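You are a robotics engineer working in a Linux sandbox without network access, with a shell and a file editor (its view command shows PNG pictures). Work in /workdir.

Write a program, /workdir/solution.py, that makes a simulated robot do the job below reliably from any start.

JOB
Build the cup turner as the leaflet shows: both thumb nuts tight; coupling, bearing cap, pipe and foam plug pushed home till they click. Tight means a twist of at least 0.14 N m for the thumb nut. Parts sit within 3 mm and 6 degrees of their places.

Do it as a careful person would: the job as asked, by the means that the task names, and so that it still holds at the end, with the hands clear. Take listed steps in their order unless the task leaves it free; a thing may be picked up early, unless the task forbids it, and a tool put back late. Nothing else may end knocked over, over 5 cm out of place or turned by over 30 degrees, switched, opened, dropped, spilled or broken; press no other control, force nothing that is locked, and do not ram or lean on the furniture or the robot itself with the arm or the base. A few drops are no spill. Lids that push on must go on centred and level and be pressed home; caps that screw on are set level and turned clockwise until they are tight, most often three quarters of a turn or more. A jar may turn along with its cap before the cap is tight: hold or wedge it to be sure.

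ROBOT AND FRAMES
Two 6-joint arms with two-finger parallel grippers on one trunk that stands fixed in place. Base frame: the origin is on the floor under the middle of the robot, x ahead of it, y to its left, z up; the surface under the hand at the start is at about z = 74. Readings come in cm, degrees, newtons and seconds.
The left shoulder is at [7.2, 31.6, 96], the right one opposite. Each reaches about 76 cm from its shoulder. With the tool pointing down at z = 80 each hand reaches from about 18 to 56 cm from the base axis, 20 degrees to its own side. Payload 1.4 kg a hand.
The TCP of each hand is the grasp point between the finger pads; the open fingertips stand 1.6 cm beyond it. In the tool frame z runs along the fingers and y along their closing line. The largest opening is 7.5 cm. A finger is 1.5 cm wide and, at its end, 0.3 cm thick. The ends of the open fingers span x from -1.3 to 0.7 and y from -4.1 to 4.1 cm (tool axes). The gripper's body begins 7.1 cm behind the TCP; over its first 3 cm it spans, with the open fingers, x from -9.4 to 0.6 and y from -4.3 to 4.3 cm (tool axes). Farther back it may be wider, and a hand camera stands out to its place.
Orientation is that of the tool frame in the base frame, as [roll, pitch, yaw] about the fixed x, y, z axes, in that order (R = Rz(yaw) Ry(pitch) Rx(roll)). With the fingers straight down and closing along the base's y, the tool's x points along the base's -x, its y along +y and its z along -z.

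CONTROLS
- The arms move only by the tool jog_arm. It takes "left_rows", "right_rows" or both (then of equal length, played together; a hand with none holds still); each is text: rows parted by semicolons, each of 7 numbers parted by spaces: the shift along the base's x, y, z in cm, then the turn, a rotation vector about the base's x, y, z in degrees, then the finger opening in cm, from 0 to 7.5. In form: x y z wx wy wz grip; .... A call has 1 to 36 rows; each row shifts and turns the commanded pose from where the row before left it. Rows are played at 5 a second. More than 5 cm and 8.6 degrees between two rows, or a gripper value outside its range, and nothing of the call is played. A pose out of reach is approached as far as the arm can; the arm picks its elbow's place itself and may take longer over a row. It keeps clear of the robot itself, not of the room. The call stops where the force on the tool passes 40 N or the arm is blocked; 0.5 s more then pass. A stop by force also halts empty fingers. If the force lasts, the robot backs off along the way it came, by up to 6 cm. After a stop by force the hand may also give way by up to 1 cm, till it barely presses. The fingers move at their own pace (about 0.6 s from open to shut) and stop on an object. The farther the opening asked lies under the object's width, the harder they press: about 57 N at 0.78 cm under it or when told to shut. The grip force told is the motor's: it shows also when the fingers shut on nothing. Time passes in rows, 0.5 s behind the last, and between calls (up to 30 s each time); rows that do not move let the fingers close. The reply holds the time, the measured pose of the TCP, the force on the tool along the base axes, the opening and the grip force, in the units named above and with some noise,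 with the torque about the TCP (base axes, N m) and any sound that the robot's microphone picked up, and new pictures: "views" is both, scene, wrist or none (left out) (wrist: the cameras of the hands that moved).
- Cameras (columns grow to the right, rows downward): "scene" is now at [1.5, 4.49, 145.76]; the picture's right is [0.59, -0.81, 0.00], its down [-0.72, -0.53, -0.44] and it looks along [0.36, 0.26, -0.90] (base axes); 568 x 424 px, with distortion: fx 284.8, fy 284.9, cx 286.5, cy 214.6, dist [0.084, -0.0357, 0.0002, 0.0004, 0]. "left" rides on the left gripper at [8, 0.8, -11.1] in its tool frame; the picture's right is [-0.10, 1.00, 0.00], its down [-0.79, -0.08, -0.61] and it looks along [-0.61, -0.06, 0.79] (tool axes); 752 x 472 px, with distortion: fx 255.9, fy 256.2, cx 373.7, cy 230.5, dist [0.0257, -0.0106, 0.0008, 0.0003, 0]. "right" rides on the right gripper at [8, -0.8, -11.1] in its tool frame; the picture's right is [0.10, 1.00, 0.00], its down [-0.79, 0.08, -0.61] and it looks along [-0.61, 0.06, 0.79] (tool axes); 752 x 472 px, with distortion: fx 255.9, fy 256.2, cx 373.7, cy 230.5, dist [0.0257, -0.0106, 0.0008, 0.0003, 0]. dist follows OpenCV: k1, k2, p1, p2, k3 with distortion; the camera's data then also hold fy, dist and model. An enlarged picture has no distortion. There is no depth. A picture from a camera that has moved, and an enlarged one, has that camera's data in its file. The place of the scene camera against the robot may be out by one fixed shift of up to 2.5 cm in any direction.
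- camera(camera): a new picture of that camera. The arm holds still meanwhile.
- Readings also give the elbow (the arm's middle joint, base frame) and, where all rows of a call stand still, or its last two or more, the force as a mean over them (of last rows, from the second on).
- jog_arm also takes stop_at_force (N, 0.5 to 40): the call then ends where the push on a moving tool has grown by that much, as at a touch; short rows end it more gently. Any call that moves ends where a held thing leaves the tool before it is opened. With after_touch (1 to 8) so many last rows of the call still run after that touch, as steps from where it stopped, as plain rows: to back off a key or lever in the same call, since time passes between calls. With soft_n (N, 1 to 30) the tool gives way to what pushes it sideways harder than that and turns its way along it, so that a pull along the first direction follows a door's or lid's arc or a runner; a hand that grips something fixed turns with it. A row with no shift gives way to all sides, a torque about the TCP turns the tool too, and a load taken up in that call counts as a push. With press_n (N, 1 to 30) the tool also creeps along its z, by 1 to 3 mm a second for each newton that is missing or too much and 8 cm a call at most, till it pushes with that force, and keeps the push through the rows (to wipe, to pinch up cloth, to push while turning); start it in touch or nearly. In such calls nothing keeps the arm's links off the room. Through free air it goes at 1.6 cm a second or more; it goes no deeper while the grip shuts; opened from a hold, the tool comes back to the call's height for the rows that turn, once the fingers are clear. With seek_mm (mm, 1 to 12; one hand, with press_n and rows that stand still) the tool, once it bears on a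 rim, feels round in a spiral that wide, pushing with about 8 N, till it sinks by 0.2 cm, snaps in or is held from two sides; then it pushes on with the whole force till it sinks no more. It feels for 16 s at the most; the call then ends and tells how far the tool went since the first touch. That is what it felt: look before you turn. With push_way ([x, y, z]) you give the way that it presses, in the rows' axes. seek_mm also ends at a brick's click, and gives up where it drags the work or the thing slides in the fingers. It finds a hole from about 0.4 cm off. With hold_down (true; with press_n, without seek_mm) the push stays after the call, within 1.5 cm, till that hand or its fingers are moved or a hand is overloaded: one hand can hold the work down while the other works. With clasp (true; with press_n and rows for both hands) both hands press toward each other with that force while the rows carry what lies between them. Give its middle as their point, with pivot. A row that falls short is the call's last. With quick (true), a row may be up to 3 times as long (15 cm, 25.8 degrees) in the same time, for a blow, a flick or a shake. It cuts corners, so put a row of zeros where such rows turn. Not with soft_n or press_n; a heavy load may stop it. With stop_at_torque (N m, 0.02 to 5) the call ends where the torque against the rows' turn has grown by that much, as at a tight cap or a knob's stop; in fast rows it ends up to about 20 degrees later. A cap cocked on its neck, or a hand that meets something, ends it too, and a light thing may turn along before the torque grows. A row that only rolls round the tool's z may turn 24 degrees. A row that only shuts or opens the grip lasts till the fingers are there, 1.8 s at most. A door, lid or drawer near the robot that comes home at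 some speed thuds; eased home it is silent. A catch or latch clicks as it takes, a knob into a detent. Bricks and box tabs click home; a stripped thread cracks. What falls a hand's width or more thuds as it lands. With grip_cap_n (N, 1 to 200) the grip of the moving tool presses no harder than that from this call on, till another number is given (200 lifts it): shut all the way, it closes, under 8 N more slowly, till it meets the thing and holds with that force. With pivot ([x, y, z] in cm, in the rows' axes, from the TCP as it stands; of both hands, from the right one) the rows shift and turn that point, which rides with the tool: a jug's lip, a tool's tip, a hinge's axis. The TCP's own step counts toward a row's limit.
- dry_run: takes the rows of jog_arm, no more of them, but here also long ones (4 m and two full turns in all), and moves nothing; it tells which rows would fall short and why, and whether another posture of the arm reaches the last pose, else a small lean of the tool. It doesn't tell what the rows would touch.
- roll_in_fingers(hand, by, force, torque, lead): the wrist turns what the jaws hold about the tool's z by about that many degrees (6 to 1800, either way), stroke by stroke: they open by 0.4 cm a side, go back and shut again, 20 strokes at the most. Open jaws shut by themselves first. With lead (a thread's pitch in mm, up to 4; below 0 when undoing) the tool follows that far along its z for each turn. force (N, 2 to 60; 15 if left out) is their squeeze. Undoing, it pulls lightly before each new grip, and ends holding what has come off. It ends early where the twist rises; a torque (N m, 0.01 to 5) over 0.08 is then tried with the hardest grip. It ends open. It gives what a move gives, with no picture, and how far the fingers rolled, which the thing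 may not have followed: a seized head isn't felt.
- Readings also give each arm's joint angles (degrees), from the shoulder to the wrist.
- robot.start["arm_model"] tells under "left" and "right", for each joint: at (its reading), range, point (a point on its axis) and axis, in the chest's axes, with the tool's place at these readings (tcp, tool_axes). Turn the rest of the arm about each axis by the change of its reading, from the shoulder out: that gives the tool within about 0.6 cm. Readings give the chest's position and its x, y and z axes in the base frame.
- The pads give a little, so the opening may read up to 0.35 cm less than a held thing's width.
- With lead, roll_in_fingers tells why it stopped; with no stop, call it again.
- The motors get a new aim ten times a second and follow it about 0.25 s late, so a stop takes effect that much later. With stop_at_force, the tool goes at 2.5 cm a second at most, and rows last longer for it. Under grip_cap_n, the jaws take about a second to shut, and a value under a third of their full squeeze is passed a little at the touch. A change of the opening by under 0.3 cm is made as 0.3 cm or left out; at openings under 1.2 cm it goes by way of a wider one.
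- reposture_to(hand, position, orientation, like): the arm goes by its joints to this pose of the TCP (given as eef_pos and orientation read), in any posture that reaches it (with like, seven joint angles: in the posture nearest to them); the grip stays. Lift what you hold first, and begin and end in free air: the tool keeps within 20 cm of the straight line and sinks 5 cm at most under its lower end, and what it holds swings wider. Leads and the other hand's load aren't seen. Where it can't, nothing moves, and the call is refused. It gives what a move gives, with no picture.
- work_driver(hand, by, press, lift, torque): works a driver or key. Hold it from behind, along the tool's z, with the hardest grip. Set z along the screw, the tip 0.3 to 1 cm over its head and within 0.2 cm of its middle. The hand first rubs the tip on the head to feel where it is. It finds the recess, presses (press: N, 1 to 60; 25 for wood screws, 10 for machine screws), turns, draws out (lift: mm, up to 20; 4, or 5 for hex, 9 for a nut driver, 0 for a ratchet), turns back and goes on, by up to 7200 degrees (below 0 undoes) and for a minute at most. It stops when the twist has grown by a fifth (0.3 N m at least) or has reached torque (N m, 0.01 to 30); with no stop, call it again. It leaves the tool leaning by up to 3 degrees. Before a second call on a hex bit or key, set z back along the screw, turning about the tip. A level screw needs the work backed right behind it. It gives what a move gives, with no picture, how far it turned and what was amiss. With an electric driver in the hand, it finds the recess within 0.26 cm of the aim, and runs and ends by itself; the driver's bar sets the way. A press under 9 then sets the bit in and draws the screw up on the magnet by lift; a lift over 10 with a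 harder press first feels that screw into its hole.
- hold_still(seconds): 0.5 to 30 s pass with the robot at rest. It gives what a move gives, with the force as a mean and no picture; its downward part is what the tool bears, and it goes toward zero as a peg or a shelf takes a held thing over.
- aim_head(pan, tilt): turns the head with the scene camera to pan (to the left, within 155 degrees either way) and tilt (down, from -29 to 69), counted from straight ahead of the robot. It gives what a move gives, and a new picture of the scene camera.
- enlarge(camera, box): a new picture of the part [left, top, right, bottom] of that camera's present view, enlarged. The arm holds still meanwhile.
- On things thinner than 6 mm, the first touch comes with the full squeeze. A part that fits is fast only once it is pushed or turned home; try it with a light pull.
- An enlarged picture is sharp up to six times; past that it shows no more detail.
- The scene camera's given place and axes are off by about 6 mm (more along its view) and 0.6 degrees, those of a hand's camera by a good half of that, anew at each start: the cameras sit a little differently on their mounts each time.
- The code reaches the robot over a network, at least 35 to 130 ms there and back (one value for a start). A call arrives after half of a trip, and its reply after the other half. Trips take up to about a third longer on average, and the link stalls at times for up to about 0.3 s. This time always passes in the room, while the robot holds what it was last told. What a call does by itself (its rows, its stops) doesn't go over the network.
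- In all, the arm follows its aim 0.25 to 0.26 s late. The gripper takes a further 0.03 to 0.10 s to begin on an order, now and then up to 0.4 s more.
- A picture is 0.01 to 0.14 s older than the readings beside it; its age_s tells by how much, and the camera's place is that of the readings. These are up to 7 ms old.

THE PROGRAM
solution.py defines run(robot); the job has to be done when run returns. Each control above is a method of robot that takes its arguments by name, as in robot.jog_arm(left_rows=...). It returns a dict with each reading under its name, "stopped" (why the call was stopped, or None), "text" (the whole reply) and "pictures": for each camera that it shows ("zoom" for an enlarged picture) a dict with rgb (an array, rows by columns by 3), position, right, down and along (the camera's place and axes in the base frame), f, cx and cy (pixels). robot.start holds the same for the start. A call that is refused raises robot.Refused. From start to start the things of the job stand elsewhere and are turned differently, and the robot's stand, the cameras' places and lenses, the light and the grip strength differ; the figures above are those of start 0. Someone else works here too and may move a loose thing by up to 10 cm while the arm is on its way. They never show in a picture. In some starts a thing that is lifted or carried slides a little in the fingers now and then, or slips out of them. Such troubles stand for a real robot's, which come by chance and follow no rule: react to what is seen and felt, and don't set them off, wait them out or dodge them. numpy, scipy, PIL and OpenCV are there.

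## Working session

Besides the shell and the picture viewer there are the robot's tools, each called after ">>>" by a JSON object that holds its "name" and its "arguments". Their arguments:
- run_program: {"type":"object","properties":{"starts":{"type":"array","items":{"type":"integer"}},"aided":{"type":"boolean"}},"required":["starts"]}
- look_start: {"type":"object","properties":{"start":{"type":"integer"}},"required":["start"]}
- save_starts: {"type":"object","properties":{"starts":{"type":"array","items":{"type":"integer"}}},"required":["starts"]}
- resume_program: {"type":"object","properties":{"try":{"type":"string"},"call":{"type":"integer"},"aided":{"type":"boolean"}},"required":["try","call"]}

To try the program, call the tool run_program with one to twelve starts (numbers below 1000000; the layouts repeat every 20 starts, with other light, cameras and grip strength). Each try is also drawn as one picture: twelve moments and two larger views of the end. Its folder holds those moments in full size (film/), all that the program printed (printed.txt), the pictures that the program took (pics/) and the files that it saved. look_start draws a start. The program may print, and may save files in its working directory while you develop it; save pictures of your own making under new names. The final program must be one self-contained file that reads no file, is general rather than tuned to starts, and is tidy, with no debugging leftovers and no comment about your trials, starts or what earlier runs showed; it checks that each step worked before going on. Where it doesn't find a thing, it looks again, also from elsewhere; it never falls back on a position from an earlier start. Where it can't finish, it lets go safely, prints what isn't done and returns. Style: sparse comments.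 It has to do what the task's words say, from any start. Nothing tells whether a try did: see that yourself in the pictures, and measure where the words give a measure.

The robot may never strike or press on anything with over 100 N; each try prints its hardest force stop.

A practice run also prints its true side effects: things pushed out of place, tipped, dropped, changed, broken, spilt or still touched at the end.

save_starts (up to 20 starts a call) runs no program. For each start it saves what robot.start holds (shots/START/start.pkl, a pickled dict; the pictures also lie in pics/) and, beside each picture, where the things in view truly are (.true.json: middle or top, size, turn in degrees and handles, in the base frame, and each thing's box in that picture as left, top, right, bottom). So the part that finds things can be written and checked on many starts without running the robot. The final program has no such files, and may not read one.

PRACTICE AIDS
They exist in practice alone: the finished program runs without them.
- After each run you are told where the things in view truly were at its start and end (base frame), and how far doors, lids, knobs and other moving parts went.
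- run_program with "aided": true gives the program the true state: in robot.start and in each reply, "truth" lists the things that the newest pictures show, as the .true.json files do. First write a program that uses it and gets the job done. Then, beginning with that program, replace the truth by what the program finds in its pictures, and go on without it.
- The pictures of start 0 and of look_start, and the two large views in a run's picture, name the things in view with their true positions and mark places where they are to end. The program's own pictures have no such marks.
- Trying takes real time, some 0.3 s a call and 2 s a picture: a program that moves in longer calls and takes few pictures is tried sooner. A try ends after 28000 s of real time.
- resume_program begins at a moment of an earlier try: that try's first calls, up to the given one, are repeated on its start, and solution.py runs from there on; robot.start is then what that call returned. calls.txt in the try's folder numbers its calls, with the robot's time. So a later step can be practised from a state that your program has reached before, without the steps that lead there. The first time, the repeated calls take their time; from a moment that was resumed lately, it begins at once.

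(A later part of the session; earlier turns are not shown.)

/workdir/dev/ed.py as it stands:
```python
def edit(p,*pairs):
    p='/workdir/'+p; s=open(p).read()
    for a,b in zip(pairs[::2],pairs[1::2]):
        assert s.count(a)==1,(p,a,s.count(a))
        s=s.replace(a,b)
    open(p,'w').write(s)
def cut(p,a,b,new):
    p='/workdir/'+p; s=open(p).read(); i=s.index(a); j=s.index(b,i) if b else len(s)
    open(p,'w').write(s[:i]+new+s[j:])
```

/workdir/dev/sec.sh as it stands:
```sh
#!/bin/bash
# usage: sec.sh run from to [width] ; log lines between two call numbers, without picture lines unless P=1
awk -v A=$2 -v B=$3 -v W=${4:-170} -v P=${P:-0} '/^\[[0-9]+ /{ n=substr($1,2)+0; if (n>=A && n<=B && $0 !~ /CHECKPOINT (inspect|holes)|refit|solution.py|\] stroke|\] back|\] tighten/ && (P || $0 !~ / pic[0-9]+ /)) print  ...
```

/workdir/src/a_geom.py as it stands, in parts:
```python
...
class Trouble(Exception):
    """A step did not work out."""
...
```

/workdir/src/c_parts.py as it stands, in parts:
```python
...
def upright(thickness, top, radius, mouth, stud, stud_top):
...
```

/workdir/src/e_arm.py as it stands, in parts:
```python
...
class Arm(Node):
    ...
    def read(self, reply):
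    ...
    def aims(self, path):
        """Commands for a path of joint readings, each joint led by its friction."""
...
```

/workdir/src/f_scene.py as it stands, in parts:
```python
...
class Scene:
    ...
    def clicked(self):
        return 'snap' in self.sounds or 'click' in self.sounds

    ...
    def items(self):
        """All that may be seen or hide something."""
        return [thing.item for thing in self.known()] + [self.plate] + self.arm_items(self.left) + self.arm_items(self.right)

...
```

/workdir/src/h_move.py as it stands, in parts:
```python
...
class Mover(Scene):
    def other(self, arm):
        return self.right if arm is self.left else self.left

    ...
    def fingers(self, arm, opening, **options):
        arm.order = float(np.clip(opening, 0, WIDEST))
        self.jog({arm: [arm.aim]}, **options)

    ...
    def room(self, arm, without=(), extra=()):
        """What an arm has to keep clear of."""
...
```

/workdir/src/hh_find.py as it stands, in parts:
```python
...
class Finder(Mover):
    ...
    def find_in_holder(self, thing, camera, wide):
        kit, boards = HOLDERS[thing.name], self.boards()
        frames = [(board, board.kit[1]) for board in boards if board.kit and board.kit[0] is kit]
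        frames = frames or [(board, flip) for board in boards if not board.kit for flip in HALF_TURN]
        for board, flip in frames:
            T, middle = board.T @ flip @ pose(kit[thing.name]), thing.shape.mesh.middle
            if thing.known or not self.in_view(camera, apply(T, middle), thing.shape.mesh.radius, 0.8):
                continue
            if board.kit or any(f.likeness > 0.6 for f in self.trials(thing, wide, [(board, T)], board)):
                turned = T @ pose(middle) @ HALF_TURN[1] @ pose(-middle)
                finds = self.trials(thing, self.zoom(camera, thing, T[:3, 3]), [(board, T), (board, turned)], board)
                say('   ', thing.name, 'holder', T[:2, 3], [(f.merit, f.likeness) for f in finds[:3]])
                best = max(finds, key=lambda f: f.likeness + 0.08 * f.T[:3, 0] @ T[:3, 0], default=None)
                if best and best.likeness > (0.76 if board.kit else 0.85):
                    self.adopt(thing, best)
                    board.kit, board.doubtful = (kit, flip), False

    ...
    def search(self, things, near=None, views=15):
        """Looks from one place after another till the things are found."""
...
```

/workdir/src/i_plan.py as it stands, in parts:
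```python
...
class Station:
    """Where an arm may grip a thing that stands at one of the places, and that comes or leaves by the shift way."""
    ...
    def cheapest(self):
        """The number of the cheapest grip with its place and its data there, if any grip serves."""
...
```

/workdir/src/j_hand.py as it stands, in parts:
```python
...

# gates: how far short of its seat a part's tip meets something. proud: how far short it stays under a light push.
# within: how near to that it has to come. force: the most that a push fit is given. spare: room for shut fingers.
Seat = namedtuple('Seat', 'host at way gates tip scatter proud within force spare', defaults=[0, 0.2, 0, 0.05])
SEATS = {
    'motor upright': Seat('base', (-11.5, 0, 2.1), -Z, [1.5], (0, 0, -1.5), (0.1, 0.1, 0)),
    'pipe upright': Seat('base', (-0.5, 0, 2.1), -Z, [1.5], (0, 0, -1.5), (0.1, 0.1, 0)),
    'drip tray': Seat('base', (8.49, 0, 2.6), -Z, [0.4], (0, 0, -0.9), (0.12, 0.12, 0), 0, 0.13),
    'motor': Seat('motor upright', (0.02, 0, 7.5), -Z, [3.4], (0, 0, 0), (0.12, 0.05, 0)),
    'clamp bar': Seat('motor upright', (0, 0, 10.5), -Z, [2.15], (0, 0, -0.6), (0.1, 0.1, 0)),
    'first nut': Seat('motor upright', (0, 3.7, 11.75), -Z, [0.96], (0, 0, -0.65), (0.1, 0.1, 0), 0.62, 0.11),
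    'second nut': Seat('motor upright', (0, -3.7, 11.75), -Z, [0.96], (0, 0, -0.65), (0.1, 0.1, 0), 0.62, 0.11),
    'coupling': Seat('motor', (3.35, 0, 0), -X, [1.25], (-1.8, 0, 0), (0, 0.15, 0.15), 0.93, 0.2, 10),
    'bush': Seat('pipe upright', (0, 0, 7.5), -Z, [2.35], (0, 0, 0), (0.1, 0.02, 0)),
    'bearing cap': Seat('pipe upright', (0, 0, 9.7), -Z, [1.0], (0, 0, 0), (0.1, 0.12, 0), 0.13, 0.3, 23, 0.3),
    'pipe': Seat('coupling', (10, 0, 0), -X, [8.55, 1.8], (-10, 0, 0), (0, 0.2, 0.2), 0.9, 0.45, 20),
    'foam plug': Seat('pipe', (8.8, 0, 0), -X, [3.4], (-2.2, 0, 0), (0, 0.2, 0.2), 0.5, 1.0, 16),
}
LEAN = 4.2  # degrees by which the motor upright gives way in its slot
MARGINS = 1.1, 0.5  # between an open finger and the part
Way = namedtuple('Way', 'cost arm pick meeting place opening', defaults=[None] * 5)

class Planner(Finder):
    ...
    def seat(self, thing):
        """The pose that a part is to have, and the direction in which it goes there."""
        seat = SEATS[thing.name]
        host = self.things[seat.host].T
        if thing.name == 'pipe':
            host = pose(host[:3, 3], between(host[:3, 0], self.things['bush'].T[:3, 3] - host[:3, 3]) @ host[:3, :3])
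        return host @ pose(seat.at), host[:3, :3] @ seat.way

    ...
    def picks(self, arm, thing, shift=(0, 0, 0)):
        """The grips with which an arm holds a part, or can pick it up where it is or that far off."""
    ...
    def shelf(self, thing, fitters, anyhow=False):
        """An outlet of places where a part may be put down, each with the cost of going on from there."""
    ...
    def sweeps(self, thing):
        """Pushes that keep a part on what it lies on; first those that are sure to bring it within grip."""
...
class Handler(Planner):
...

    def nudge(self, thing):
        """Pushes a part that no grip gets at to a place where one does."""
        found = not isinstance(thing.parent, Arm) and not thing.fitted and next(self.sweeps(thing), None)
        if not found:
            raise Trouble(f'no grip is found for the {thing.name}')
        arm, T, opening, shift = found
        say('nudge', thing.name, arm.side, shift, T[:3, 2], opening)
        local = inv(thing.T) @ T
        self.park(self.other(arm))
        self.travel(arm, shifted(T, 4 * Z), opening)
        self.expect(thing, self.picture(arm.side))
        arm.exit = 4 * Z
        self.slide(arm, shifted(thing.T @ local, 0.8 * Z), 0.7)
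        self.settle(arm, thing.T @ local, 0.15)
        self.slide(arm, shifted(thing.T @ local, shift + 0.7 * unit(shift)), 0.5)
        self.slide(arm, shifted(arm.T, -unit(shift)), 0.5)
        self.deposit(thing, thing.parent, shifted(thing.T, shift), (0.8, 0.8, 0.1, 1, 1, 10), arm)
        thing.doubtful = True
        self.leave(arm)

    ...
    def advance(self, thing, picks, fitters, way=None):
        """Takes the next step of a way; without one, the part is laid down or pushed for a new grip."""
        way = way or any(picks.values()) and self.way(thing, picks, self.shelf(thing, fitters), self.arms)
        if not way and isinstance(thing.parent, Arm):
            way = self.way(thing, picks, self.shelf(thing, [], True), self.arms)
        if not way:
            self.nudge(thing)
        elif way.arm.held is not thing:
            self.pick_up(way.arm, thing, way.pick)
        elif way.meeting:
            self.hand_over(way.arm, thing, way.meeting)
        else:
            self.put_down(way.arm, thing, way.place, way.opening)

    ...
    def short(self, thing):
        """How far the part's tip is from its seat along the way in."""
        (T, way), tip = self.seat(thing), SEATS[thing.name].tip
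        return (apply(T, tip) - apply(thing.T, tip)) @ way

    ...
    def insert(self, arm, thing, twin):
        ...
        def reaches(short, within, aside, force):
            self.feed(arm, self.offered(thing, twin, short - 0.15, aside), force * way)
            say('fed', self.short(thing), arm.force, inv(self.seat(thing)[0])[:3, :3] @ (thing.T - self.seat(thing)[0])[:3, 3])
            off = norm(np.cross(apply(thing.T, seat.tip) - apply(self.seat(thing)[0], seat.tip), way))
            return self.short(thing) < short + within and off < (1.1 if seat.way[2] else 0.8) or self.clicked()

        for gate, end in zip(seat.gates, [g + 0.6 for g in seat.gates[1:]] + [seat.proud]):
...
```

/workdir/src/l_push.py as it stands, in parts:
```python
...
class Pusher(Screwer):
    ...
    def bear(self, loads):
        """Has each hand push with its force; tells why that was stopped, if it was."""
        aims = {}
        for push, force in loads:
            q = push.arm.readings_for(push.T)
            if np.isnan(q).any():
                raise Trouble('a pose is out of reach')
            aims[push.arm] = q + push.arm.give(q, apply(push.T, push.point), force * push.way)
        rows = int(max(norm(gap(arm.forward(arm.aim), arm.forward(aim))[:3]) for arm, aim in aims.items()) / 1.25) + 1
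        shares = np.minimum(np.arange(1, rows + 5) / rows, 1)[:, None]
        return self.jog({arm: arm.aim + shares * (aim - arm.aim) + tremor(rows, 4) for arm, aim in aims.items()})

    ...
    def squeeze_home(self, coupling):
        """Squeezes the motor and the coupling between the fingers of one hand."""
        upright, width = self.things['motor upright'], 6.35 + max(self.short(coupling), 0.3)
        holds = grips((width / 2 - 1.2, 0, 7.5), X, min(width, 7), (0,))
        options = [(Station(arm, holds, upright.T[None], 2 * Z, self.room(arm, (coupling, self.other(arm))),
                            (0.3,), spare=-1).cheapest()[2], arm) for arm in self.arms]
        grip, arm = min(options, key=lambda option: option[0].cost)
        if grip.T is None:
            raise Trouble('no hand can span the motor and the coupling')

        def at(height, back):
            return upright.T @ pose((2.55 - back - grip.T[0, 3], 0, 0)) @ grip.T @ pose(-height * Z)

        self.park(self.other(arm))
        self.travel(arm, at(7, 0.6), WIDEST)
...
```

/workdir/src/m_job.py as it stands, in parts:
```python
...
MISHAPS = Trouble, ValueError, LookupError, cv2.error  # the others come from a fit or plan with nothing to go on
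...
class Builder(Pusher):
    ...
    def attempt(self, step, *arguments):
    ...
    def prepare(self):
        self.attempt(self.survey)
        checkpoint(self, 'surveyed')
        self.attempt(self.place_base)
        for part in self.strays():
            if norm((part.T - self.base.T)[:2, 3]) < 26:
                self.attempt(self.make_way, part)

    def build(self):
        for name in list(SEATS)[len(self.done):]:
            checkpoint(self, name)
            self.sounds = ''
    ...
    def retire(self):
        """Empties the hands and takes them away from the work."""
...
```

```bash
cd /workdir && export OMP_NUM_THREADS=1 OPENBLAS_NUM_THREADS=1 && grep -v "pic[0-9]" runs/058_start69/log.txt | tail -32 | cut -c1-200; sed -n '/^def make_nut/,/^def /p' src/c_parts.py; sed -n '/^def hand_gap/,/^def meeting/p' src/i_plan.py
```

```text
[46 85s] CHECKPOINT inspect
[46 85s]     inspect coupling [-0.46  0.39 -0.8 ] ()
[50 98s] CHECKPOINT inspect
[50 98s]     inspect coupling [ 0.64 -0.23 -0.73] ((30.57 0.83 table 0 0))
[54 108s]     drip tray [26.5 -5.5] ((93.22 1.19) (57.20 1.36))
[55 108s]     bearing cap [44.75 59.  ] ((25.28 1.13) (18.25 0.93) (11.59 0.85))
[56 108s]     clamp bar [34.25 43.25] ((0.84 0.34) (-0.10 0.33) (-1.54 0.34))
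[57 108s]     clamp bar [37.25 37.  ] ((1.01 0.49) (0.96 0.52) (-1.97 0.49))
[58 108s]     clamp bar [39.5 26. ] ((-0.43 0.48) (-0.80 0.48) (-2.90 0.45))
[59 108s]     first nut [34.25 43.25] ((8.68 0.95) (3.79 0.80) (3.30 0.72))
[60 108s]     second nut [41.5  40.25] ((-5.95 0.38) (-7.79 0.34) (-9.26 0.28))
[61 108s]     second nut [31.75 38.  ] ((4.01 0.64) (3.86 0.60) (2.57 0.51))
[62 108s]     second nut [46.25 12.75] ((4.90 0.58) (4.70 0.41) (4.19 0.48))
[63 108s]     second nut [39.5  11.25] ((10.24 0.73) (6.29 0.54) (5.05 0.61))
[66 130s]     clamp bar [19.5 65.5] ((53.08 1.11) (22.83 0.82) (22.54 0.82))
[66 130s] CHECKPOINT surveyed
[66 130s] base [39.7  25.59] -78.92 2.39 None
[69 138s] CHECKPOINT inspect
[69 138s]     inspect first nut [ 0.12  0.67 -0.73] ((70.11 1.14 table 90 3) (13.10 0.79 table 89 2) (6.24 0.77 table 161 18) (-3.29 0.72 table 45 44))
[69 138s] ways first nut outlet (18 0) ()
[69 138s] TROUBLE no grip is found for the first nut
[70 171s] ways first nut outlet (18 0) ()
[70 171s] TROUBLE no grip is found for the first nut
[71 203s] ways first nut outlet (18 0) ()
[71 203s] TROUBLE no grip is found for the first nut
[72 234s] ways first nut outlet (18 0) ()
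[72 234s] TROUBLE no grip is found for the first nut
[73 266s] ways first nut outlet (18 0) ()
[73 266s] TROUBLE no grip is found for the first nut
[74 297s] ways first nut outlet (18 0) ()
[74 297s] TROUBLE no grip is found for the first nut
[75 329s] GAVE UP no grip is found for the first nut
def make_nut():
    profile = [(0, -0.65), (0.75, -0.65), (0.75, -0.2), (1.12, -0.2), (1.12, 0.59), (1.06, 0.65), (0, 0.65)]
    mesh = Mesh(lathe(profile), rings=[(0.65 * Z, Z, 0.34), (-0.65 * Z, -Z, 0.43)])
    holds = grips((0, 0, 0.22), Y, 2.2, (0.85, 1.1, 1.28)) + grips((0, 0, 0), Z, 1.3, (1.0,), 2)[:2]
    return Shape(mesh, [rod(1.1, -0.2, 0.65), rod(0.75, -0.65, 0)], [rest(Z, 0.65), rest(-Z, 0.65), rest(X, 1.1)],
                 holds, about(2, np.arange(0, 360, 15)), 'gold')


def make_coupling():
def hand_gap(giver, given, taker, taken):
    """The least distance between two hands while one takes a thing over from the other."""
    held, hand, least = giver.outline(given.width + 0.8), taker.hand_balls(taken.opening), np.inf
    for back, away in ((0, 0), (1.5, 0), (4.5, 0), (0, 1.5), (0, 4.5)):
        least = min(least, held.clearance(moved(pose(away * Z) @ inv(given.T) @ taken.T @ pose(-back * Z), hand), 1))
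        if least < 0.15:
            break
    return least


def venue(hands, level):
    """The cost and pose of a thing at which two hands, each given as arm, grip and room, can hold it together."""
    cost = sum((angle(SPINS[:, :3, :3] @ grip.T[:3, 2], (0.3, 0.65 * arm.sign, -0.7)) / 45) ** 2 for arm, grip, _ in hands)
    spins = np.argsort(cost)[:200]
    poses = shifted(np.repeat(SPINS[spins, None], len(VENUES), 1), VENUES + level * Z).reshape(-1, 4, 4)
    cost = (cost[spins, None] + VENUES[:, 2] / 6 + np.abs(VENUES[:, 0] - 40) / 10).ravel()
    for arm, grip, _ in hands:
        ease = np.minimum(arm.ease(poses @ grip.T), arm.ease(poses @ grip.T @ BACK_OFF))
        cost += np.where(ease > 6, 14 / np.maximum(ease, 1), np.inf)
    for k in np.argsort(cost)[:min(np.isfinite(cost).sum(), 60)]:
        gaps = []
        for (arm, grip, room), (other, opposite, _) in (hands, hands[::-1]):
            T, links = poses[k] @ grip.T @ pose(-2 * Z), Solids(other.link_blocks(other.inverse(poses[k] @ opposite.T)))
            rows = np.concatenate([moved(T, arm.hand_balls(grip.width + 1)), arm.link_balls(arm.inverse(T))])
            gaps += [room.clearance(rows), links.clearance(rows), TRUNK.clearance(moved(T, arm.body_balls))]
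        if min(gaps) > 2.5:
            return cost[k], poses[k]
    return np.inf, None


def meeting(twins, giver, picks, taker, takes, rooms, level, spare):
```

```bash
cd /workdir && python - <<'E'
exec(open('/workdir/dev/ed.py').read())
edit('src/j_hand.py', '''    def nudge(self, thing):
        """Pushes a part that no grip gets at to a place where one does."""
        found = not isinstance(thing.parent, Arm) and not thing.fitted and next(self.sweeps(thing), None)
        if not found:
            raise Trouble(f'no grip is found for the {thing.name}')
        arm, T, opening, shift = found
''', '''    def nudge(self, thing, arm, T, opening, shift):
        """Pushes a part that no grip gets at to a place where one does."""
''', '''        if not way and isinstance(thing.parent, Arm):
            way = self.way(thing, picks, self.shelf(thing, [], True), self.arms)
        if not way:
            self.nudge(thing)
        elif''', '''        sweep = not (way or thing.fitted or isinstance(thing.parent, Arm)) and next(self.sweeps(thing), None)
        if any(picks.values()) and not way and not sweep:
            way = self.way(thing, picks, self.shelf(thing, [], True), self.arms)
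        if sweep:
            self.nudge(thing, *sweep)
        elif not way:
            raise Trouble(f'no grip is found for the {thing.name}')
        elif''')
edit('src/m_job.py', '''                self.attempt(self.make_way, part)
''', '''                try:
                    self.attempt(self.make_way, part)
                except MISHAPS:
                    self.retire()
''')
E
grep "coupling\|outlook" runs/058_start69/log.txt | grep -v "pic[0-9]" | cut -c1-170; grep -h "holder" runs/05[78]_start*/log.txt | awk '{ if ($1 ~ /^\[[0-9][0-9]?$/) print }' | python3 -c "
import sys,re,collections
D=collections.defaultdict(list)
for l in sys.stdin:
    m=re.search(r'\]\s+(.*?) holder .*? \(\((.*)\)\)',l)
    if m: D[m[1]].append(max(float(p.split()[1]) for p in m[2].split(') (')))
for k,v in D.items(): print(k,sorted(v))
"
```

```text
[6 16s] outlook 0 scene (leaflet B1 B2 PU MU motor pipe foam coup bush)
[16 16s]     coupling holder [34.75 -6.49] ((12.50 0.76) (6.23 0.69))
[18 23s] outlook 1 left (coup)
[21 36s] outlook 2 right (coup)
[23 36s]     coupling holder [36.67 -6.32] ((24.86 0.75) (10.83 0.68))
[25 52s] outlook 3 left (coup)
[27 58s] outlook 4 left (coup)
[29 58s]     coupling [21.5  68.25] ((6.77 0.66) (-6.59 0.56) (-10.44 0.54))
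[30 58s]     coupling [19.25 39.  ] ((-9.64 0.49) (-12.63 0.49))
[31 58s]     coupling [75.   41.75] ((-18.36 0.48) (-19.06 0.42) (-20.70 0.46))
[32 58s]     coupling [77.75 37.25] ((-11.22 0.40) (-17.52 0.44) (-27.06 0.44))
[33 66s] outlook 5 left (coup)
[35 66s]     coupling [ 58.5  -16.25] ((-13.66 0.49) (-36.31 0.39) (-38.96 0.37))
[36 66s]     coupling [68.25 28.5 ] ()
[37 66s]     coupling [62.5  -8.75] ((-4.45 0.54) (-17.37 0.39) (-17.44 0.46))
[38 66s]     coupling [19.25 26.25] ((-0.02 0.60) (-13.48 0.48))
[40 78s] outlook 6 scene (coup)
[42 78s]     coupling holder [36.27 -6.56] ((10.80 0.73) (8.39 0.72))
[43 78s]     coupling [21. 40.] ((11.85 0.88) (2.92 0.70) (-4.91 0.47))
[46 85s]     inspect coupling [-0.46  0.39 -0.8 ] ()
[50 98s]     inspect coupling [ 0.64 -0.23 -0.73] ((30.57 0.83 table 0 0))
pipe upright [0.97, 0.97, 1.0, 1.02, 1.02, 1.02, 1.03, 1.03, 1.05, 1.05, 1.06, 1.06, 1.06, 1.07, 1.08, 1.09, 1.1, 1.1, 1.11, 1.11, 1.11, 1.11, 1.13]
motor upright [0.71, 0.91, 0.92, 0.93, 0.93, 0.94, 0.96, 0.97, 0.97, 0.98, 1.0, 1.01, 1.02, 1.03, 1.05, 1.05, 1.06, 1.06, 1.06, 1.06, 1.07, 1.08, 1.09, 1.11, 1.11]
motor [0.42, 0.44, 0.45, 0.5, 0.5, 0.81, 0.82, 0.84, 0.85, 0.86, 0.86, 0.87, 0.9, 0.9, 0.92, 0.93, 0.93, 0.93, 0.94, 0.94, 0.95, 0.96, 0.97, 0.98, 1.0, 1.01, 1.01, 1.02, 1.03]
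pipe [0.78, 0.8, 0.8, 0.82, 0.84, 0.87, 0.94, 0.95, 0.95, 0.96, 0.97, 1.03, 1.03, 1.03, 1.04, 1.05, 1.07, 1.07, 1.11, 1.13, 1.14, 1.14, 1.14, 1.16, 1.17, 1.17, 1.19]
foam plug [1.05, 1.11, 1.12, 1.16, 1.16, 1.17, 1.19, 1.2, 1.2, 1.21, 1.21, 1.24, 1.24, 1.25, 1.25, 1.25, 1.25, 1.26, 1.27, 1.28, 1.28, 1.28, 1.3, 1.34]
coupling [0.72, 0.72, 0.73, 0.75, 0.75, 0.76, 0.77, 0.78, 0.79, 0.8, 0.81, 0.81, 0.81, 0.82, 0.84, 0.85, 0.85, 0.86, 0.86, 0.86, 0.88, 0.88, 0.89, 0.9, 0.9, 0.91, 0.92, 0.93, 0.95, 0.96, 1.0, 1.06]
bush [0.63, 0.78, 0.81, 0.81, 0.81, 0.83, 0.84, 0.87, 0.88, 0.88, 0.89, 0.89, 0.89, 0.89, 0.91, 0.91, 0.92, 0.94, 0.94, 0.95, 0.97, 0.97, 0.98, 0.98, 1.02]
```

```bash
cd /workdir && python - <<'E'
exec(open('/workdir/dev/ed.py').read())
edit('src/hh_find.py', '(0.76 if board.kit else 0.85)', '(0.68 if board.kit else 0.85)')
E
dev/sec.sh 058_start61 395 425 170 | tail -14; echo ----; dev/sec.sh 058_start67 375 445 200 | tail -42
```

```text
[401 906s] again False (motor bar n1 n2)
[404 914s] press 0 -0.15 [0.12 0.03 0.2 ] [3.1 1.2 1.3] ([ 0.3 1.3 -1.1] [-0.14 -0.02 -0.5 -0.48 0.61 0.15])
[405 915s] press 2 0.07 [0.18 0.02 0.11] [1.6 1.9 0.6] ([ 1. 0.6 -0.4] [-0.22 -0.25 -0.35 -0.87 1.08 -0.1 ])
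[407 918s] press 4 0.28 [0.11 0.03 0.19] [3.8 0.5 2.5] ([ 1.2 1.7 -0.9] [-0.31 -0.42 -0.39 -0.91 0.99 -0.41])
[409 922s] press 6 0.61 [0.08 0.02 0.14] [-4.2 -8.2 -1.9] ([-0.2 2.3 -0.1] [-0.33 -0.4 -0.25 -1.02 1.14 -0.33])
[410 923s] press 6 0.67 [0.1 0.02 0.14] [-1. -7.7 -0.7] ([ 0.6 3.9 -1.6] [-0.31 -0.34 -0.33 -1.02 1.14 -0.23])
[412 926s] press 8 1.21 [0.55 0.23 1.74] [-1.5 -9.9 1.5] ([ 0.9 5.4 -1.6] [-0.38 -0.34 -0.38 -0.88 1.52 -0.32])
[412 926s] TROUBLE a pose is out of reach
[415 931s] ways coupling target (0 1) ((5.99 right False))
[418 941s] again False (base PU tray)
[418 941s] hold [ 0. -0.01 0.01 0.03 2.45 0.01] 0.00
[424 956s] try 0 [0. 0. 0.] 1.50
[425 959s] fed 0.71 [-1.8 -4.2 -2. ] [ 0.71 -0.27 0.18]
[425 959s] touch left 4.37 [ 0.05 -0.89 -0.46] [ 0.03 -0.46 0.89]
----
[382 890s] touch left 6.50 [ 0.47 -0.81 -0.35] [-0.48 -0.56 0.67]
[384 896s] again False (MU motor bar n1 n2)
[385 901s] TROUBLE a pose is out of reach
[388 905s] ways coupling target (0 1) ((8.37 right False))
[391 912s] hold [ 0.02 -0.01 -0.03 0.03 0.17 0.01] 0.00
[397 926s] try 0 [0. 0. 0.] 1.51
[398 929s] fed 0.70 [ -1.9 -11.4 -0.6] [ 0.7 -0.02 0.28]
[398 929s] touch left 9.37 [ 0.39 -0.68 -0.61] [-0.37 -0.73 0.57]
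[403 941s] press 0 -0.36 [0.11 0.03 0.21] [ 0.2 -1.2 -0.3] ([-0.9 0.4 0.1] [-0.02 0.07 -0.04 -0.26 0.38 0.17])
[404 943s] press 2 -0.07 [ 0.02 -0.01 -0.06] [-0.9 -1.2 0.7] ([ 0. 0.3 -0.4] [-0.12 -0.06 -0.12 -0.56 0.44 0.03])
[406 946s] press 4 0.08 [-0.1 -0.01 -0.04] [ 0.1 -8.9 -1.8] ([ 0.1 2.5 -0.9] [-0.16 -0.14 0.05 -0.78 0.45 0.09])
[408 949s] press 6 0.40 [-0.12 -0.01 -0.04] [ -1. -10.1 0.6] ([0.2 4.8 0.3] [-0.16 -0.19 0.02 -0.87 0.5 0.19])
[409 951s] press 6 0.55 [-0.11 0. 0.05] [-1.6 -5. 2.5] ([-1. 1.8 0.2] [-0.13 -0.1 -0.06 -0.69 0.41 0.19])
[411 953s] jog_arm right hand out of reach, approached as far as the arm can: row 1 (row 1: the arm would meet the other arm; short by 0.7 cm and 1.0 degrees)
[411 953s] press 8 0.56 [-0.22 -0.01 -0.02] [ 0. -10.4 1.7] ([-1.2 5. -0.1] [-0.05 -0.12 0.02 -1.28 0.8 0.54])
[412 954s] jog_arm left hand out of reach, approached as far as the arm can: row 1 (row 1: the arm would meet the other arm; short by 0.5 cm and 2.0 degrees) | right hand out of reach, approached 
[412 954s] press 4.00 0.13 [ 0.03 -0. -0.04] [0.6 2. 0.7] ([0.8 0.9 0. ] [ 0.19 0.33 -0.28 0.18 -0.02 0.4 ])
[415 959s] press 6.00 0.43 [-0.16 -0.02 -0.1 ] [-0.1 -5. 1.7] ([ 0.4 6. -0.1] [-0.13 -0.25 0.08 -1.02 0.67 0.44])
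[417 961s] jog_arm right hand out of reach, approached as far as the arm can: row 1 (row 1: the arm would meet the other arm; short by 0.9 cm and 1.0 degrees)
[417 961s] press 8.00 0.47 [-0.23 -0.02 -0.11] [ 0. -13.1 1.5] ([-0.3 7.7 1.7] [ 0.1 -0.31 0.03 -1.64 0.98 0.55])
[418 962s] jog_arm left hand out of reach, approached as far as the arm can: row 1 (row 1: the arm would meet the other arm; short by 0.5 cm and 2.0 degrees) | right hand out of reach, approached 
[418 962s] press 4.00 -0.05 [ 0.02 -0.02 -0.18] [ 0.4 -1.2 0.4] ([-0.2 -0.5 -0.3] [ 0.3 0.1 -0.35 -0.14 0.24 0.45])
[421 967s] press 6.00 0.45 [-0.1 -0.01 -0.08] [-0.3 -8.5 1. ] ([ 0.3 5.5 -1. ] [-0.03 -0.23 0.13 -1.01 0.49 0.27])
[422 969s] press 6.00 0.56 [-0.13 -0.01 -0.02] [ 0. -6.8 0.2] ([ 0.3 4.3 -0.1] [-0.09 -0.17 0.24 -0.75 0.35 0.16])
[424 971s] jog_arm right hand out of reach, approached as far as the arm can: row 1 (row 1: the arm would meet the other arm; short by 0.9 cm and 1.0 degrees)
[424 971s] press 8.00 0.62 [-0.23 -0.01 -0.07] [-0.7 -9.5 1. ] ([-1. 4.7 0.7] [-0.29 -0.14 0.39 0.11 0.1 0.04])
[425 972s] jog_arm left hand out of reach, approached as far as the arm can: row 1 (row 1: the arm would meet the other arm; short by 0.5 cm and 2.0 degrees) | right hand out of reach, approached 
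[425 972s] press 4.00 0.22 [ 0.03 -0. -0.03] [-1.1 1.5 1.2] ([ 0.4 0.5 -0.7] [-0.1 0.3 -0.01 1.48 -0.68 -0.1 ])
[428 977s] press 6.00 0.49 [-0.22 -0.01 -0.04] [ 0.6 -3.7 0.7] ([ 0.1 5.9 -1.7] [-0.17 -0.27 0.17 -0.61 0.65 0.43])
[430 979s] jog_arm right hand out of reach, approached as far as the arm can: row 1 (row 1: the arm would meet the other arm; short by 0.8 cm and 1.0 degrees)
[430 979s] press 8.00 0.59 [-0.27 -0.02 -0.09] [ -1. -15.3 2.6] ([-0.7 6.9 0. ] [-0.04 -0.22 0.14 -0.74 0.62 0.5 ])
[431 980s] jog_arm left hand out of reach, approached as far as the arm can: row 1 (row 1: the arm would meet the other arm; short by 0.5 cm and 3.0 degrees) | right hand out of reach, approached 
[432 981s] jog_arm left hand out of reach, approached as far as the arm can: row 1 (row 1: the arm would meet the other arm; short by 0.6 cm and 3.0 degrees) | right hand out of reach, approached 
[432 981s] press 10.00 0.59 [-0.25 -0.01 -0.05] [ -0.8 -11.6 2.5] ([0. 8.7 0. ] [-0.03 -0.22 0.14 -0.74 0.62 0.5 ])
[433 982s] jog_arm left hand out of reach, approached as far as the arm can: row 1 (row 1: the arm would meet the other arm; short by 0.5 cm and 2.0 degrees) | right hand out of reach, approached 
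[433 982s] pressed 4.80 0.59 stopped in row 1 (left hand): the arm was blocked (hand on something outside) False
[435 983s] again False (PU)
[435 983s] stays 0.79 -0.43 [ 0. -0.78 0.25]
[439 992s] again False (n2)
[439 992s] coupling sits [-0.01 -0.13 -0.08 2.07 -0.04 -0.52]
[439 992s] TROUBLE no hand can span the motor and the coupling
[440 997s] ways coupling target (10 0) ((7.10 left False))
```

```bash
cd /workdir && export OMP_NUM_THREADS=1 OPENBLAS_NUM_THREADS=1 && python - <<'E'
exec(open('/workdir/dev/ed.py').read())
edit('src/l_push.py', '''            if np.isnan(q).any():
                raise Trouble('a pose is out of reach')
            aims[push.arm]''', '''            q = push.arm.q if np.isnan(q).any() else q
            aims[push.arm]''')
E
grep "CHECKPOINT bush\|spanned\|squeezed\|stays\|TROUBLE\|sits" runs/058_start{67,73}/log.txt | sed -n '/\[[3-6][0-9][0-9] /p' | cut -c1-170; grep -h "spanned" runs/05[78]_start*/log.txt | cut -c1-60 | awk '{print $4,$5,$6}' | tr '\n' ';'
```

```text
runs/058_start67/log.txt:[362 831s] second nut sits [ 0.01 -0.03  0.    0.54 -0.51 -0.  ]
runs/058_start67/log.txt:[385 901s] TROUBLE a pose is out of reach
runs/058_start67/log.txt:[435 983s] stays 0.79 -0.43 [ 0.   -0.78  0.25]
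runs/058_start67/log.txt:[439 992s] coupling sits [-0.01 -0.13 -0.08  2.07 -0.04 -0.52]
runs/058_start67/log.txt:[439 992s] TROUBLE no hand can span the motor and the coupling
runs/058_start67/log.txt:[505 1210s] stays 0.51 -0.47 [ 0.03 -0.5   0.15]
runs/058_start67/log.txt:[509 1216s] coupling sits [ 0.   -0.03  0.01 -0.14 -0.    0.01]
runs/058_start67/log.txt:[520 1252s] spanned left 2.05 6.93 [ 0.04  0.06  0.01 -0.01 -0.09 -0.11] [ 1.9 -0.1  1.1]
runs/058_start67/log.txt:[523 1260s] squeezed 24 6.30 [ 0.   0.6 -2.7] snap
runs/058_start67/log.txt:[525 1263s] CHECKPOINT bush
runs/058_start67/log.txt:[550 1331s] bush sits [-0.03 -0.01 -0.06  0.14  0.01  0.1 ]
runs/058_start67/log.txt:[612 1492s] bearing cap sits [ 0.01  0.05 -0.08 -0.22 -0.12  0.06]
runs/058_start73/log.txt:[304 666s] first nut sits [ 0.02 -0.03 -0.03 -0.27 -0.1   0.07]
runs/058_start73/log.txt:[362 814s] first nut sits [-0.   -0.02  0.07  0.36 -0.81  0.03]
runs/058_start73/log.txt:[442 1008s] second nut sits [ 0.04 -0.05 -0.11  0.45 -0.45  0.  ]
runs/058_start73/log.txt:[510 1189s] stays 0.52 -0.46 [-0.   -0.52 -0.02]
runs/058_start73/log.txt:[514 1197s] coupling sits [-0.    0.03 -0.09  0.23 -0.18 -0.33]
runs/058_start73/log.txt:[514 1197s] TROUBLE no hand can span the motor and the coupling
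runs/058_start73/log.txt:[515 1201s] TROUBLE no hand can span the motor and the coupling
runs/058_start73/log.txt:[562 1298s] stays 0.51 -0.54 [ 0.01 -0.52 -0.03]
runs/058_start73/log.txt:[566 1305s] coupling sits [ 0.02  0.08 -0.14  0.37 -0.02  0.03]
runs/058_start73/log.txt:[577 1341s] spanned left 1.65 6.82 [-0.13  0.09 -0.11  0.01  0.31  0.04] [-1.5  0.8 -0.1]
runs/058_start73/log.txt:[580 1349s] squeezed 24 6.28 [ 1.4  0.1 -2.6] snap
runs/058_start73/log.txt:[582 1352s] CHECKPOINT bush
runs/058_start73/log.txt:[616 1450s] bush sits [ 0.   -0.03 -0.03  0.12  0.01 -0.3 ]
runs/058_start73/log.txt:[675 1623s] bearing cap sits [-0.05 -0.05 -0.07  0.31 -0.47 -0.91]
left 1.87 6.91;left 2.06 7.09;left 1.98 6.92;left 1.59 6.92;left 1.68 6.95;left 1.82 6.84;left 1.61 6.86;left 1.51 6.89;left 1.91 6.94;left 1.46 6.84;left 1.79 6.92;left 1.55 6.91;left 1.68 6.89;left 2.18 7.08;left 2.02 6.91;left 1.59 6.86;left 2.05 6.93;left 1.70 6.92;left 1.91 6.99;left 1.98 6.91;left 1.65 6.82;left 1.67 6.86;
```

```bash
cd /workdir && python - <<'E'
exec(open('/workdir/dev/ed.py').read())
edit('src/l_push.py', '''        options = [(Station(arm, holds, upright.T[None], 2 * Z, self.room(arm, (coupling, self.other(arm))),
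                            (0.3,), spare=-1).cheapest()[2], arm) for arm in self.arms]
''', '''        rooms = {arm: self.room(arm, (coupling, self.things['motor'], self.other(arm))) for arm in self.arms}
        options = [(Station(arm, holds, upright.T[None], 2 * Z, rooms[arm], (0.3,), spare=-1).cheapest()[2], arm)
                   for arm in self.arms]
''')
E
dev/sec.sh 058_start73 225 365 190 | grep -v "refit\|again\|CHECKPOINT" | head -50
```

```text
[227 493s] gripped first nut 2.20 2.07 [-0.04 0.09 -0.05 0.13 0.09 0.02]
[228 494s] lifted [ 1. 0.5 -0.9] [-0.17 -0.23 0.81 -0.31 0.42 0.17]
[229 496s] ways first nut target (1 0) ((1.18 left False))
[231 501s] hold [-0.04 -0.02 -0.01 -0.03 0.59 -0.01] 0.00
[237 515s] try 0 [0. 0. 0.] 1.26
[238 518s] fed 0.68 [-1.7 -1.1 1.6] [-0.06 0.3 0.68]
[240 520s] jog_arm heard: thud
[242 522s] first nut sits [-0. 0. 0. 0. -0. -0.]
[250 551s] TROUBLE the fingers missed the first nut
[261 578s] TROUBLE the fingers missed the first nut
[270 600s] TROUBLE the fingers missed the first nut
[275 605s] TROUBLE the first nut is not where it was
[280 625s] outlook 0 left (n1)
[282 625s] first nut [60. 21.75] ((34.01 1.14) (13.14 0.91) (11.99 0.89))
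[285 630s] inspect first nut [ 0.74 0. -0.67] ((65.97 1.12 table 0 0) (15.38 0.81 table 179 0) (-2.17 0.71 table 91 1) (-4.13 0.72 table 81 8))
[285 630s] ways first nut target (4 0) ((5.08 left False))
[292 644s] gripped first nut 2.20 2.07 [ 0.03 0.05 -0.08 0.06 -0.04 0.17]
[293 646s] lifted [-2.1 -0.2 -0.1] [-0.4 0.1 0.32 0.34 1.13 -0.03]
[294 648s] ways first nut target (1 0) ((1.56 left False))
[296 653s] hold [-0.11 -0.01 -0.01 -0.02 1.31 0.03] 0.00
[299 659s] try 0 [0. 0. 0.] 1.21
[300 662s] fed 0.59 [ 2.8 -0.7 3. ] [ 0.07 -0.07 0.59]
[304 666s] first nut sits [ 0.02 -0.03 -0.03 -0.27 -0.1 0.07]
[353 806s] jog_arm stopped in row 13 (left hand): the torque grew by the amount asked
[362 814s] first nut sits [-0. -0.02 0.07 0.36 -0.81 0.03]
[365 820s] inspect second nut [ 0.34 -0.59 -0.73] ((72.48 1.19 table 0 0) (23.19 0.89 table 89 0) (10.15 0.81 table 179 0) (-7.35 0.68 table 34 34))
[365 820s] ways second nut target (24 0) ((3.11 left False))
```

```bash
cd /workdir && cat src/k_nut.py
```

```text
# ---------------------------------------------------------------- thumb nuts

PITCH, TIGHT = 0.1, 0.26  # cm for a turn, and the twist to aim at in N m


class Screwer(Handler):
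    def over_nut(self, nut, yaws):
        """Tool poses that hold a nut from above."""
        host = self.things['motor upright'].T
        centre = host @ pose((*SEATS[nut.name].at[:2], nut.local[2, 3] + 1.38))
        return centre @ about(2, np.asarray(yaws) - heading(host[:3, 0])) @ turn(180 * Y)

    def swing(self, arm, nut):
        """The first and last yaw of the longest free stroke."""
        yaws, room, hand = np.arange(270, -271, -5), self.room(arm, (nut, self.other(arm))), arm.hand_balls(4.2)
        poses = self.over_nut(nut, yaws)
        free = [e > 7 and self.clearance(arm, room, q, hand[hand[:, 2] < -2]) > 0.5
                for e, q in zip(arm.ease(poses), arm.readings_for(poses))]
        runs = [[yaw for _, yaw in run] for good, run in itertools.groupby(zip(free, yaws), lambda p: p[0]) if good]
        run = max(runs, key=len, default=[0])
        return run[0], run[-1]

    def regrip(self, nut):
        """Sets the open hand that can turn it the farthest round a nut on its stud."""
        arm = max(self.arms, key=lambda a: -np.diff(self.swing(a, nut)))
        first, last = self.swing(arm, nut)
        if first - last < 55:
            raise Trouble(f'there is no room to turn the {nut.name}')
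        self.park(self.other(arm))
        self.travel(arm, self.over_nut(nut, first) @ BACK_OFF, 4.2)
        self.expect(nut, self.picture(arm.side))
        arm.exit = 4.5 * Z
        self.slide(arm, self.over_nut(nut, first) @ pose((0, 0, -1.2)))
        self.close_look(arm.side, nut.T[:3, 3], 3)
        self.settle(arm, self.over_nut(nut, first), 0.1)
        return arm

    def start_nut(self, arm, nut, opening):
        """Leaves a held nut on its stud; tells the arm if its hand can go on to turn it from where it is."""
        host, seat = self.things['motor upright'], SEATS[nut.name]
        askew = angle(arm.T[:3, 2], -Z) > 8 or norm(nut.local[:2, 3]) > 0.3
        if askew:
            self.release(arm, nut, opening, seat.proud)
        arm.held, arm.exit, nut.fitted = None, None if askew else 4.5 * Z, True
        self.put(nut, host, host.T @ pose(seat.at + seat.proud * Z), (0.03, 0.03, 0.08, 0.5, 0.5, 0))
        if not askew and -np.diff(self.swing(arm, nut)) > 120:
            return arm
        self.fingers(arm, opening)
        self.leave(arm)

    def screw(self, arm, nut):
        """Runs a nut that stands on its stud down, and tightens it."""
        arm, seat = arm or self.regrip(nut), SEATS[nut.name]
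        first, last = self.swing(arm, nut)

        def yaw():
            return (first + last) / 2 + wrap(heading(-arm.T[:3, 0]) - (first + last) / 2)

        def arc(to, step, press=0.0):
            poses = self.over_nut(nut, np.linspace(yaw(), to, int(abs(to - yaw()) / step) + 2)[1:])
            poses[:-1, 2, 3] += 0.3 * (not press)
            path = arm.readings_for(poses)
            return path + arm.give(path, nut.T[:3, 3], -press * Z)

        def tighten():
            self.fingers(arm, 0, grip_cap_n=200)
            aim, twists = yaw(), [0]
            while aim > last and (len(twists) < 12 or twists[-1] > 0.13):
                aim -= 5
                self.jog({arm: arm.aims(arc(aim, 20, 1.5))})
                twists.append(arm.moment[2])
                say('tighten', aim, yaw(), arm.moment)
                if np.mean(twists[-2:]) > TIGHT:
                    return True
            return False

        seated = False
        for stroke in range(32):
            self.fingers(arm, 0, grip_cap_n=18)
            if not 1.6 < arm.opening < 2.5:
                raise Trouble(f'the fingers missed the {nut.name}')
            if not seated:
                before = yaw()
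                seated = self.jog({arm: arm.aims(arc(last, 15, 2.5))}, quick=True, stop_at_torque=0.11)
                seated = seated or arm.moment[2] > 0.13
                nut.local[2, 3] = max(nut.local[2, 3] - PITCH * (before - yaw()) / 360, seat.at[2])
                say('stroke', stroke, seated, gap(self.over_nut(nut, yaw()), arm.T), arm.moment, arm.opening, nut.local[2, 3])
            if seated and yaw() > last + 45:
                if tighten():
                    break
                seated = False
            self.fingers(arm, 4.2)
            self.shake(arm, arc(first, 21), 4, quick=True)
            say('back', gap(self.over_nut(nut, yaw()), arm.T))
            if stroke % 5 == 2:
                self.belief.loosen(nut, 0.1 * np.eye(6)[2])
                self.close_look(arm.side, nut.T[:3, 3], 3)
        else:
            raise Trouble(f'the {nut.name} does not get tight')
        self.fingers(arm, 4.2, grip_cap_n=200)
        self.leave(arm)
        self.belief.loosen(nut, 0.1 * np.eye(6)[2])
        self.close_look(arm.side, nut.T[:3, 3], 3)
        say(nut.name, 'sits', gap(pose(seat.at), nut.local))
```

```bash
cd /workdir && python3 - <<'E'
import glob,re
F=[]
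for f in sorted(glob.glob('runs/05[5678]_start*/log.txt')):
    step=None; L=open(f).read().split('\n')
    for i,l in enumerate(L):
        m=re.search(r'CHECKPOINT (.*)',l)
        if m and m[1]!='inspect': step=m[1]
        if step and 'nut' in step:
            m=re.search(r'\[(\d+) .*\] fed (\S+) \[(.*?)\] \[(.*?)\]',l)
            if m:
                v=[float(x) for x in m[4].split()]; nxt=' '.join(L[i+1:i+4])
                F.append((float(m[2]), round((v[0]**2+v[1]**2)**.5,2), 'retry' if ' try ' in L[i+1] or ' try ' in L[i+2] else 'THUD' if 'thud' in nxt else 'ok', f[5:16], m[1]))
print('ok', sorted((x[1],x[0]) for x in F if x[2]=='ok'))
print([x for x in F if x[2]!='ok'])
E
grep -n "^\[2[34][0-9] " runs/058_start73/log.txt | grep "pic[0-9]" | cut -c1-150
```

```text
ok [(0.01, 0.44), (0.01, 0.55), (0.03, 0.4), (0.04, 0.39), (0.04, 0.45), (0.04, 0.51), (0.04, 0.58), (0.05, 0.4), (0.05, 0.45), (0.06, 0.37), (0.06, 0.4), (0.06, 0.41), (0.06, 0.41), (0.06, 0.43), (0.07, 0.42), (0.07, 0.42), (0.07, 0.45), (0.07, 0.53), (0.08, 0.33), (0.08, 0.36), (0.08, 0.39), (0.08, 0.42), (0.08, 0.42), (0.08, 0.47), (0.08, 0.5), (0.08, 0.52), (0.08, 0.71), (0.09, 0.37), (0.09, 0.39), (0.09, 0.42), (0.09, 0.42), (0.09, 0.42), (0.09, 0.43), (0.09, 0.44), (0.09, 0.45), (0.09, 0.45), (0.09, 0.47), (0.1, 0.37), (0.1, 0.43), (0.1, 0.45), (0.1, 0.59), (0.1, 0.71), (0.11, 0.4), (0.11, 0.44), (0.11, 0.45), (0.11, 0.57), (0.12, 0.38), (0.12, 0.43), (0.12, 0.45), (0.12, 0.48), (0.12, 0.62), (0.13, 0.36), (0.13, 0.38), (0.13, 0.43), (0.13, 0.44), (0.13, 0.45), (0.14, 0.42), (0.21, 0.59), (0.21, 0.65), (0.22, 0.7), (0.23, 0.55), (0.27, 0.65), (0.28, 0.66), (0.31, 0.65)]
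[(0.82, 0.11, 'retry', '055_start35', '357'), (0.83, 0.14, 'retry', '055_start35', '360'), (0.87, 0.09, 'retry', '055_start35', '362'), (0.88, 0.33, 'retry', '055_start35', '365'), (0.87, 0.14, 'retry', '055_start35', '368'), (0.74, 0.39, 'retry', '057_start56', '209'), (0.74, 0.36, 'retry', '057_start56', '212'), (0.68, 0.31, 'THUD', '058_start73', '238')]
192:[231 501s]   pic52 left x1.0 2.2s base:0.70/95(0.23) leaflet:0.81/95(0.33) B1:0.86/190(0.25) B2:0.84/115(0.36) PU:0.66/142(0.22) MU:0.50/58(0.20) 
194:[231 501s]   pic53 left x1.0 1.0s base:0.70/95(0.00) leaflet:0.81/95(0.00) B1:0.86/190(0.01) B2:0.84/115(0.00) PU:0.67/142(0.00) MU:0.50/58(0.00) 
197:[233 504s]   pic54 left x3.0 2.4s base:0.80/42(0.11) leaflet:0.87/125(0.13) B1:0.71/147(0.09) PU:0.83/19(0.10) MU:0.71/36(0.10) motor:0.68/44(0.09
202:[242 522s]   pic55 left x1.0 14.4s leaflet:0.84/92(0.09) B1:0.86/177(0.09) cap:0.65/42(0.10) L:0.76/137 B2:0.87/112(0.07) pipe:0.73/66(0.08) foam:
207:[245 534s]   pic56 left x1.0 7.0s base:0.74/93(0.10) leaflet:0.88/137(0.11) B1:0.85/87(0.05) PU:0.53/41(0.10) MU:0.57/60(0.08) motor:0.53/48(0.07)
211:[247 539s]   pic57 left x3.1 10.4s base:0.79/111(0.12) B1:0.85/187(0.11) MU:0.63/198(0.11) motor:0.63/171(0.09) bar:0.68/253(0.09) L:0.56/248 n1:0
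```

```bash
cd /workdir && python - <<'E'
exec(open('/workdir/dev/ed.py').read())
cut('src/j_hand.py', '# gates: how far', "LEAN = 4.2", '''# gates: how far short of its seat a part's tip meets something. proud: how far short it stays under a light push.
# within, astray: how near to that it has to come, along and across its way. force: the most that a push fit is given.
# spare: room for shut fingers.
Seat = namedtuple('Seat', 'host at way gates tip scatter proud within astray force spare',
                  defaults=[0, 0.2, 1.0, 0, 0.05])
SEATS = {
    'motor upright': Seat('base', (-11.5, 0, 2.1), -Z, [1.5], (0, 0, -1.5), (0.1, 0.1, 0)),
    'pipe upright': Seat('base', (-0.5, 0, 2.1), -Z, [1.5], (0, 0, -1.5), (0.1, 0.1, 0)),
    'drip tray': Seat('base', (8.49, 0, 2.6), -Z, [0.4], (0, 0, -0.9), (0.12, 0.12, 0), 0, 0.13),
    'motor': Seat('motor upright', (0.02, 0, 7.5), -Z, [3.4], (0, 0, 0), (0.12, 0.05, 0)),
    'clamp bar': Seat('motor upright', (0, 0, 10.5), -Z, [2.15], (0, 0, -0.6), (0.1, 0.1, 0)),
    'first nut': Seat('motor upright', (0, 3.7, 11.75), -Z, [0.96], (0, 0, -0.65), (0.1, 0.1, 0), 0.62, 0.11, 0.2),
    'second nut': Seat('motor upright', (0, -3.7, 11.75), -Z, [0.96], (0, 0, -0.65), (0.1, 0.1, 0), 0.62, 0.11, 0.2),
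    'coupling': Seat('motor', (3.35, 0, 0), -X, [1.25], (-1.8, 0, 0), (0, 0.15, 0.15), 0.93, 0.2, 0.8, 10),
    'bush': Seat('pipe upright', (0, 0, 7.5), -Z, [2.35], (0, 0, 0), (0.1, 0.02, 0)),
    'bearing cap': Seat('pipe upright', (0, 0, 9.7), -Z, [1.0], (0, 0, 0), (0.1, 0.12, 0), 0.13, 0.3, 1.1, 23, 0.3),
    'pipe': Seat('coupling', (10, 0, 0), -X, [8.55, 1.8], (-10, 0, 0), (0, 0.2, 0.2), 0.9, 0.45, 0.8, 20),
    'foam plug': Seat('pipe', (8.8, 0, 0), -X, [3.4], (-2.2, 0, 0), (0, 0.2, 0.2), 0.5, 1.0, 0.8, 16),
}
''')
edit('src/j_hand.py', '''            return self.short(thing) < short + within and off < (1.1 if seat.way[2] else 0.8) or self.clicked()
''', '''            return self.short(thing) < short + within and off < seat.astray + 0.02 * attempt or self.clicked()
''')
E
for a in "63 364 378" "62 183 203" "72 380 393" "71 36 44"; do set -- $a; echo "== $1"; dev/sec.sh 058_start$1 $2 $3 200 | grep -v "CHECKPOINT" | head -22; done
```

```text
== 63
[367 904s] gripped coupling 2.70 2.58 [-0.02 -0.08 -0.1 0. -0.01 0.01]
[368 906s] lifted [-0.6 1.2 -0.7] [-0.11 0.32 0.42 0.88 0.31 0.11]
[369 908s] ways coupling target (1 0) ((5.72 left False))
[372 918s] TROUBLE the base is not where it was
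[375 935s] outlook 0 right (base)
[377 935s] base [41. 26.] ((-15.19 0.39) (-20.23 0.40) (-29.41 0.27))
[378 935s] base [39. 3.] ()
== 62
[185 414s] clamp bar sits [-0.02 -0.02 -0.03 -0.22 -0.15 -0.25]
[185 414s] ways first nut target (6 0) ((10.58 left False))
[190 426s] TROUBLE the left hand meets something
[192 430s] ways first nut target (6 0) ((11.41 left False))
[197 437s] TROUBLE the left hand meets something
[199 441s] ways first nut target (6 0) ((11.71 left False))
== 72
[385 892s] gripped coupling 2.70 2.59 [ 0.14 -0.03 -0.22 -0.05 -0.22 0.11]
[386 894s] lifted [ 4.2 -6. -0.6] [0.05 0.19 0.83 0.37 0.37 0.09]
[387 896s] ways coupling target (1 0) ((5.81 left False))
[388 899s] jog_arm stopped in row 6 (left hand): the arm was blocked
[388 899s] TROUBLE the left arm was stopped
[389 901s] ways coupling target (1 0) ((5.81 left False))
[392 912s] again False (bar)
== 71
[39 71s] gripped base 2.76 2.74 [ 0.04 0.06 -0.11 0.13 0.15 -0.11]
[40 74s] jog_arm stopped in row 12 (right hand): the held thing left the tool
[40 74s] TROUBLE the right arm was stopped
[44 93s] outlook 0 left (base)
```

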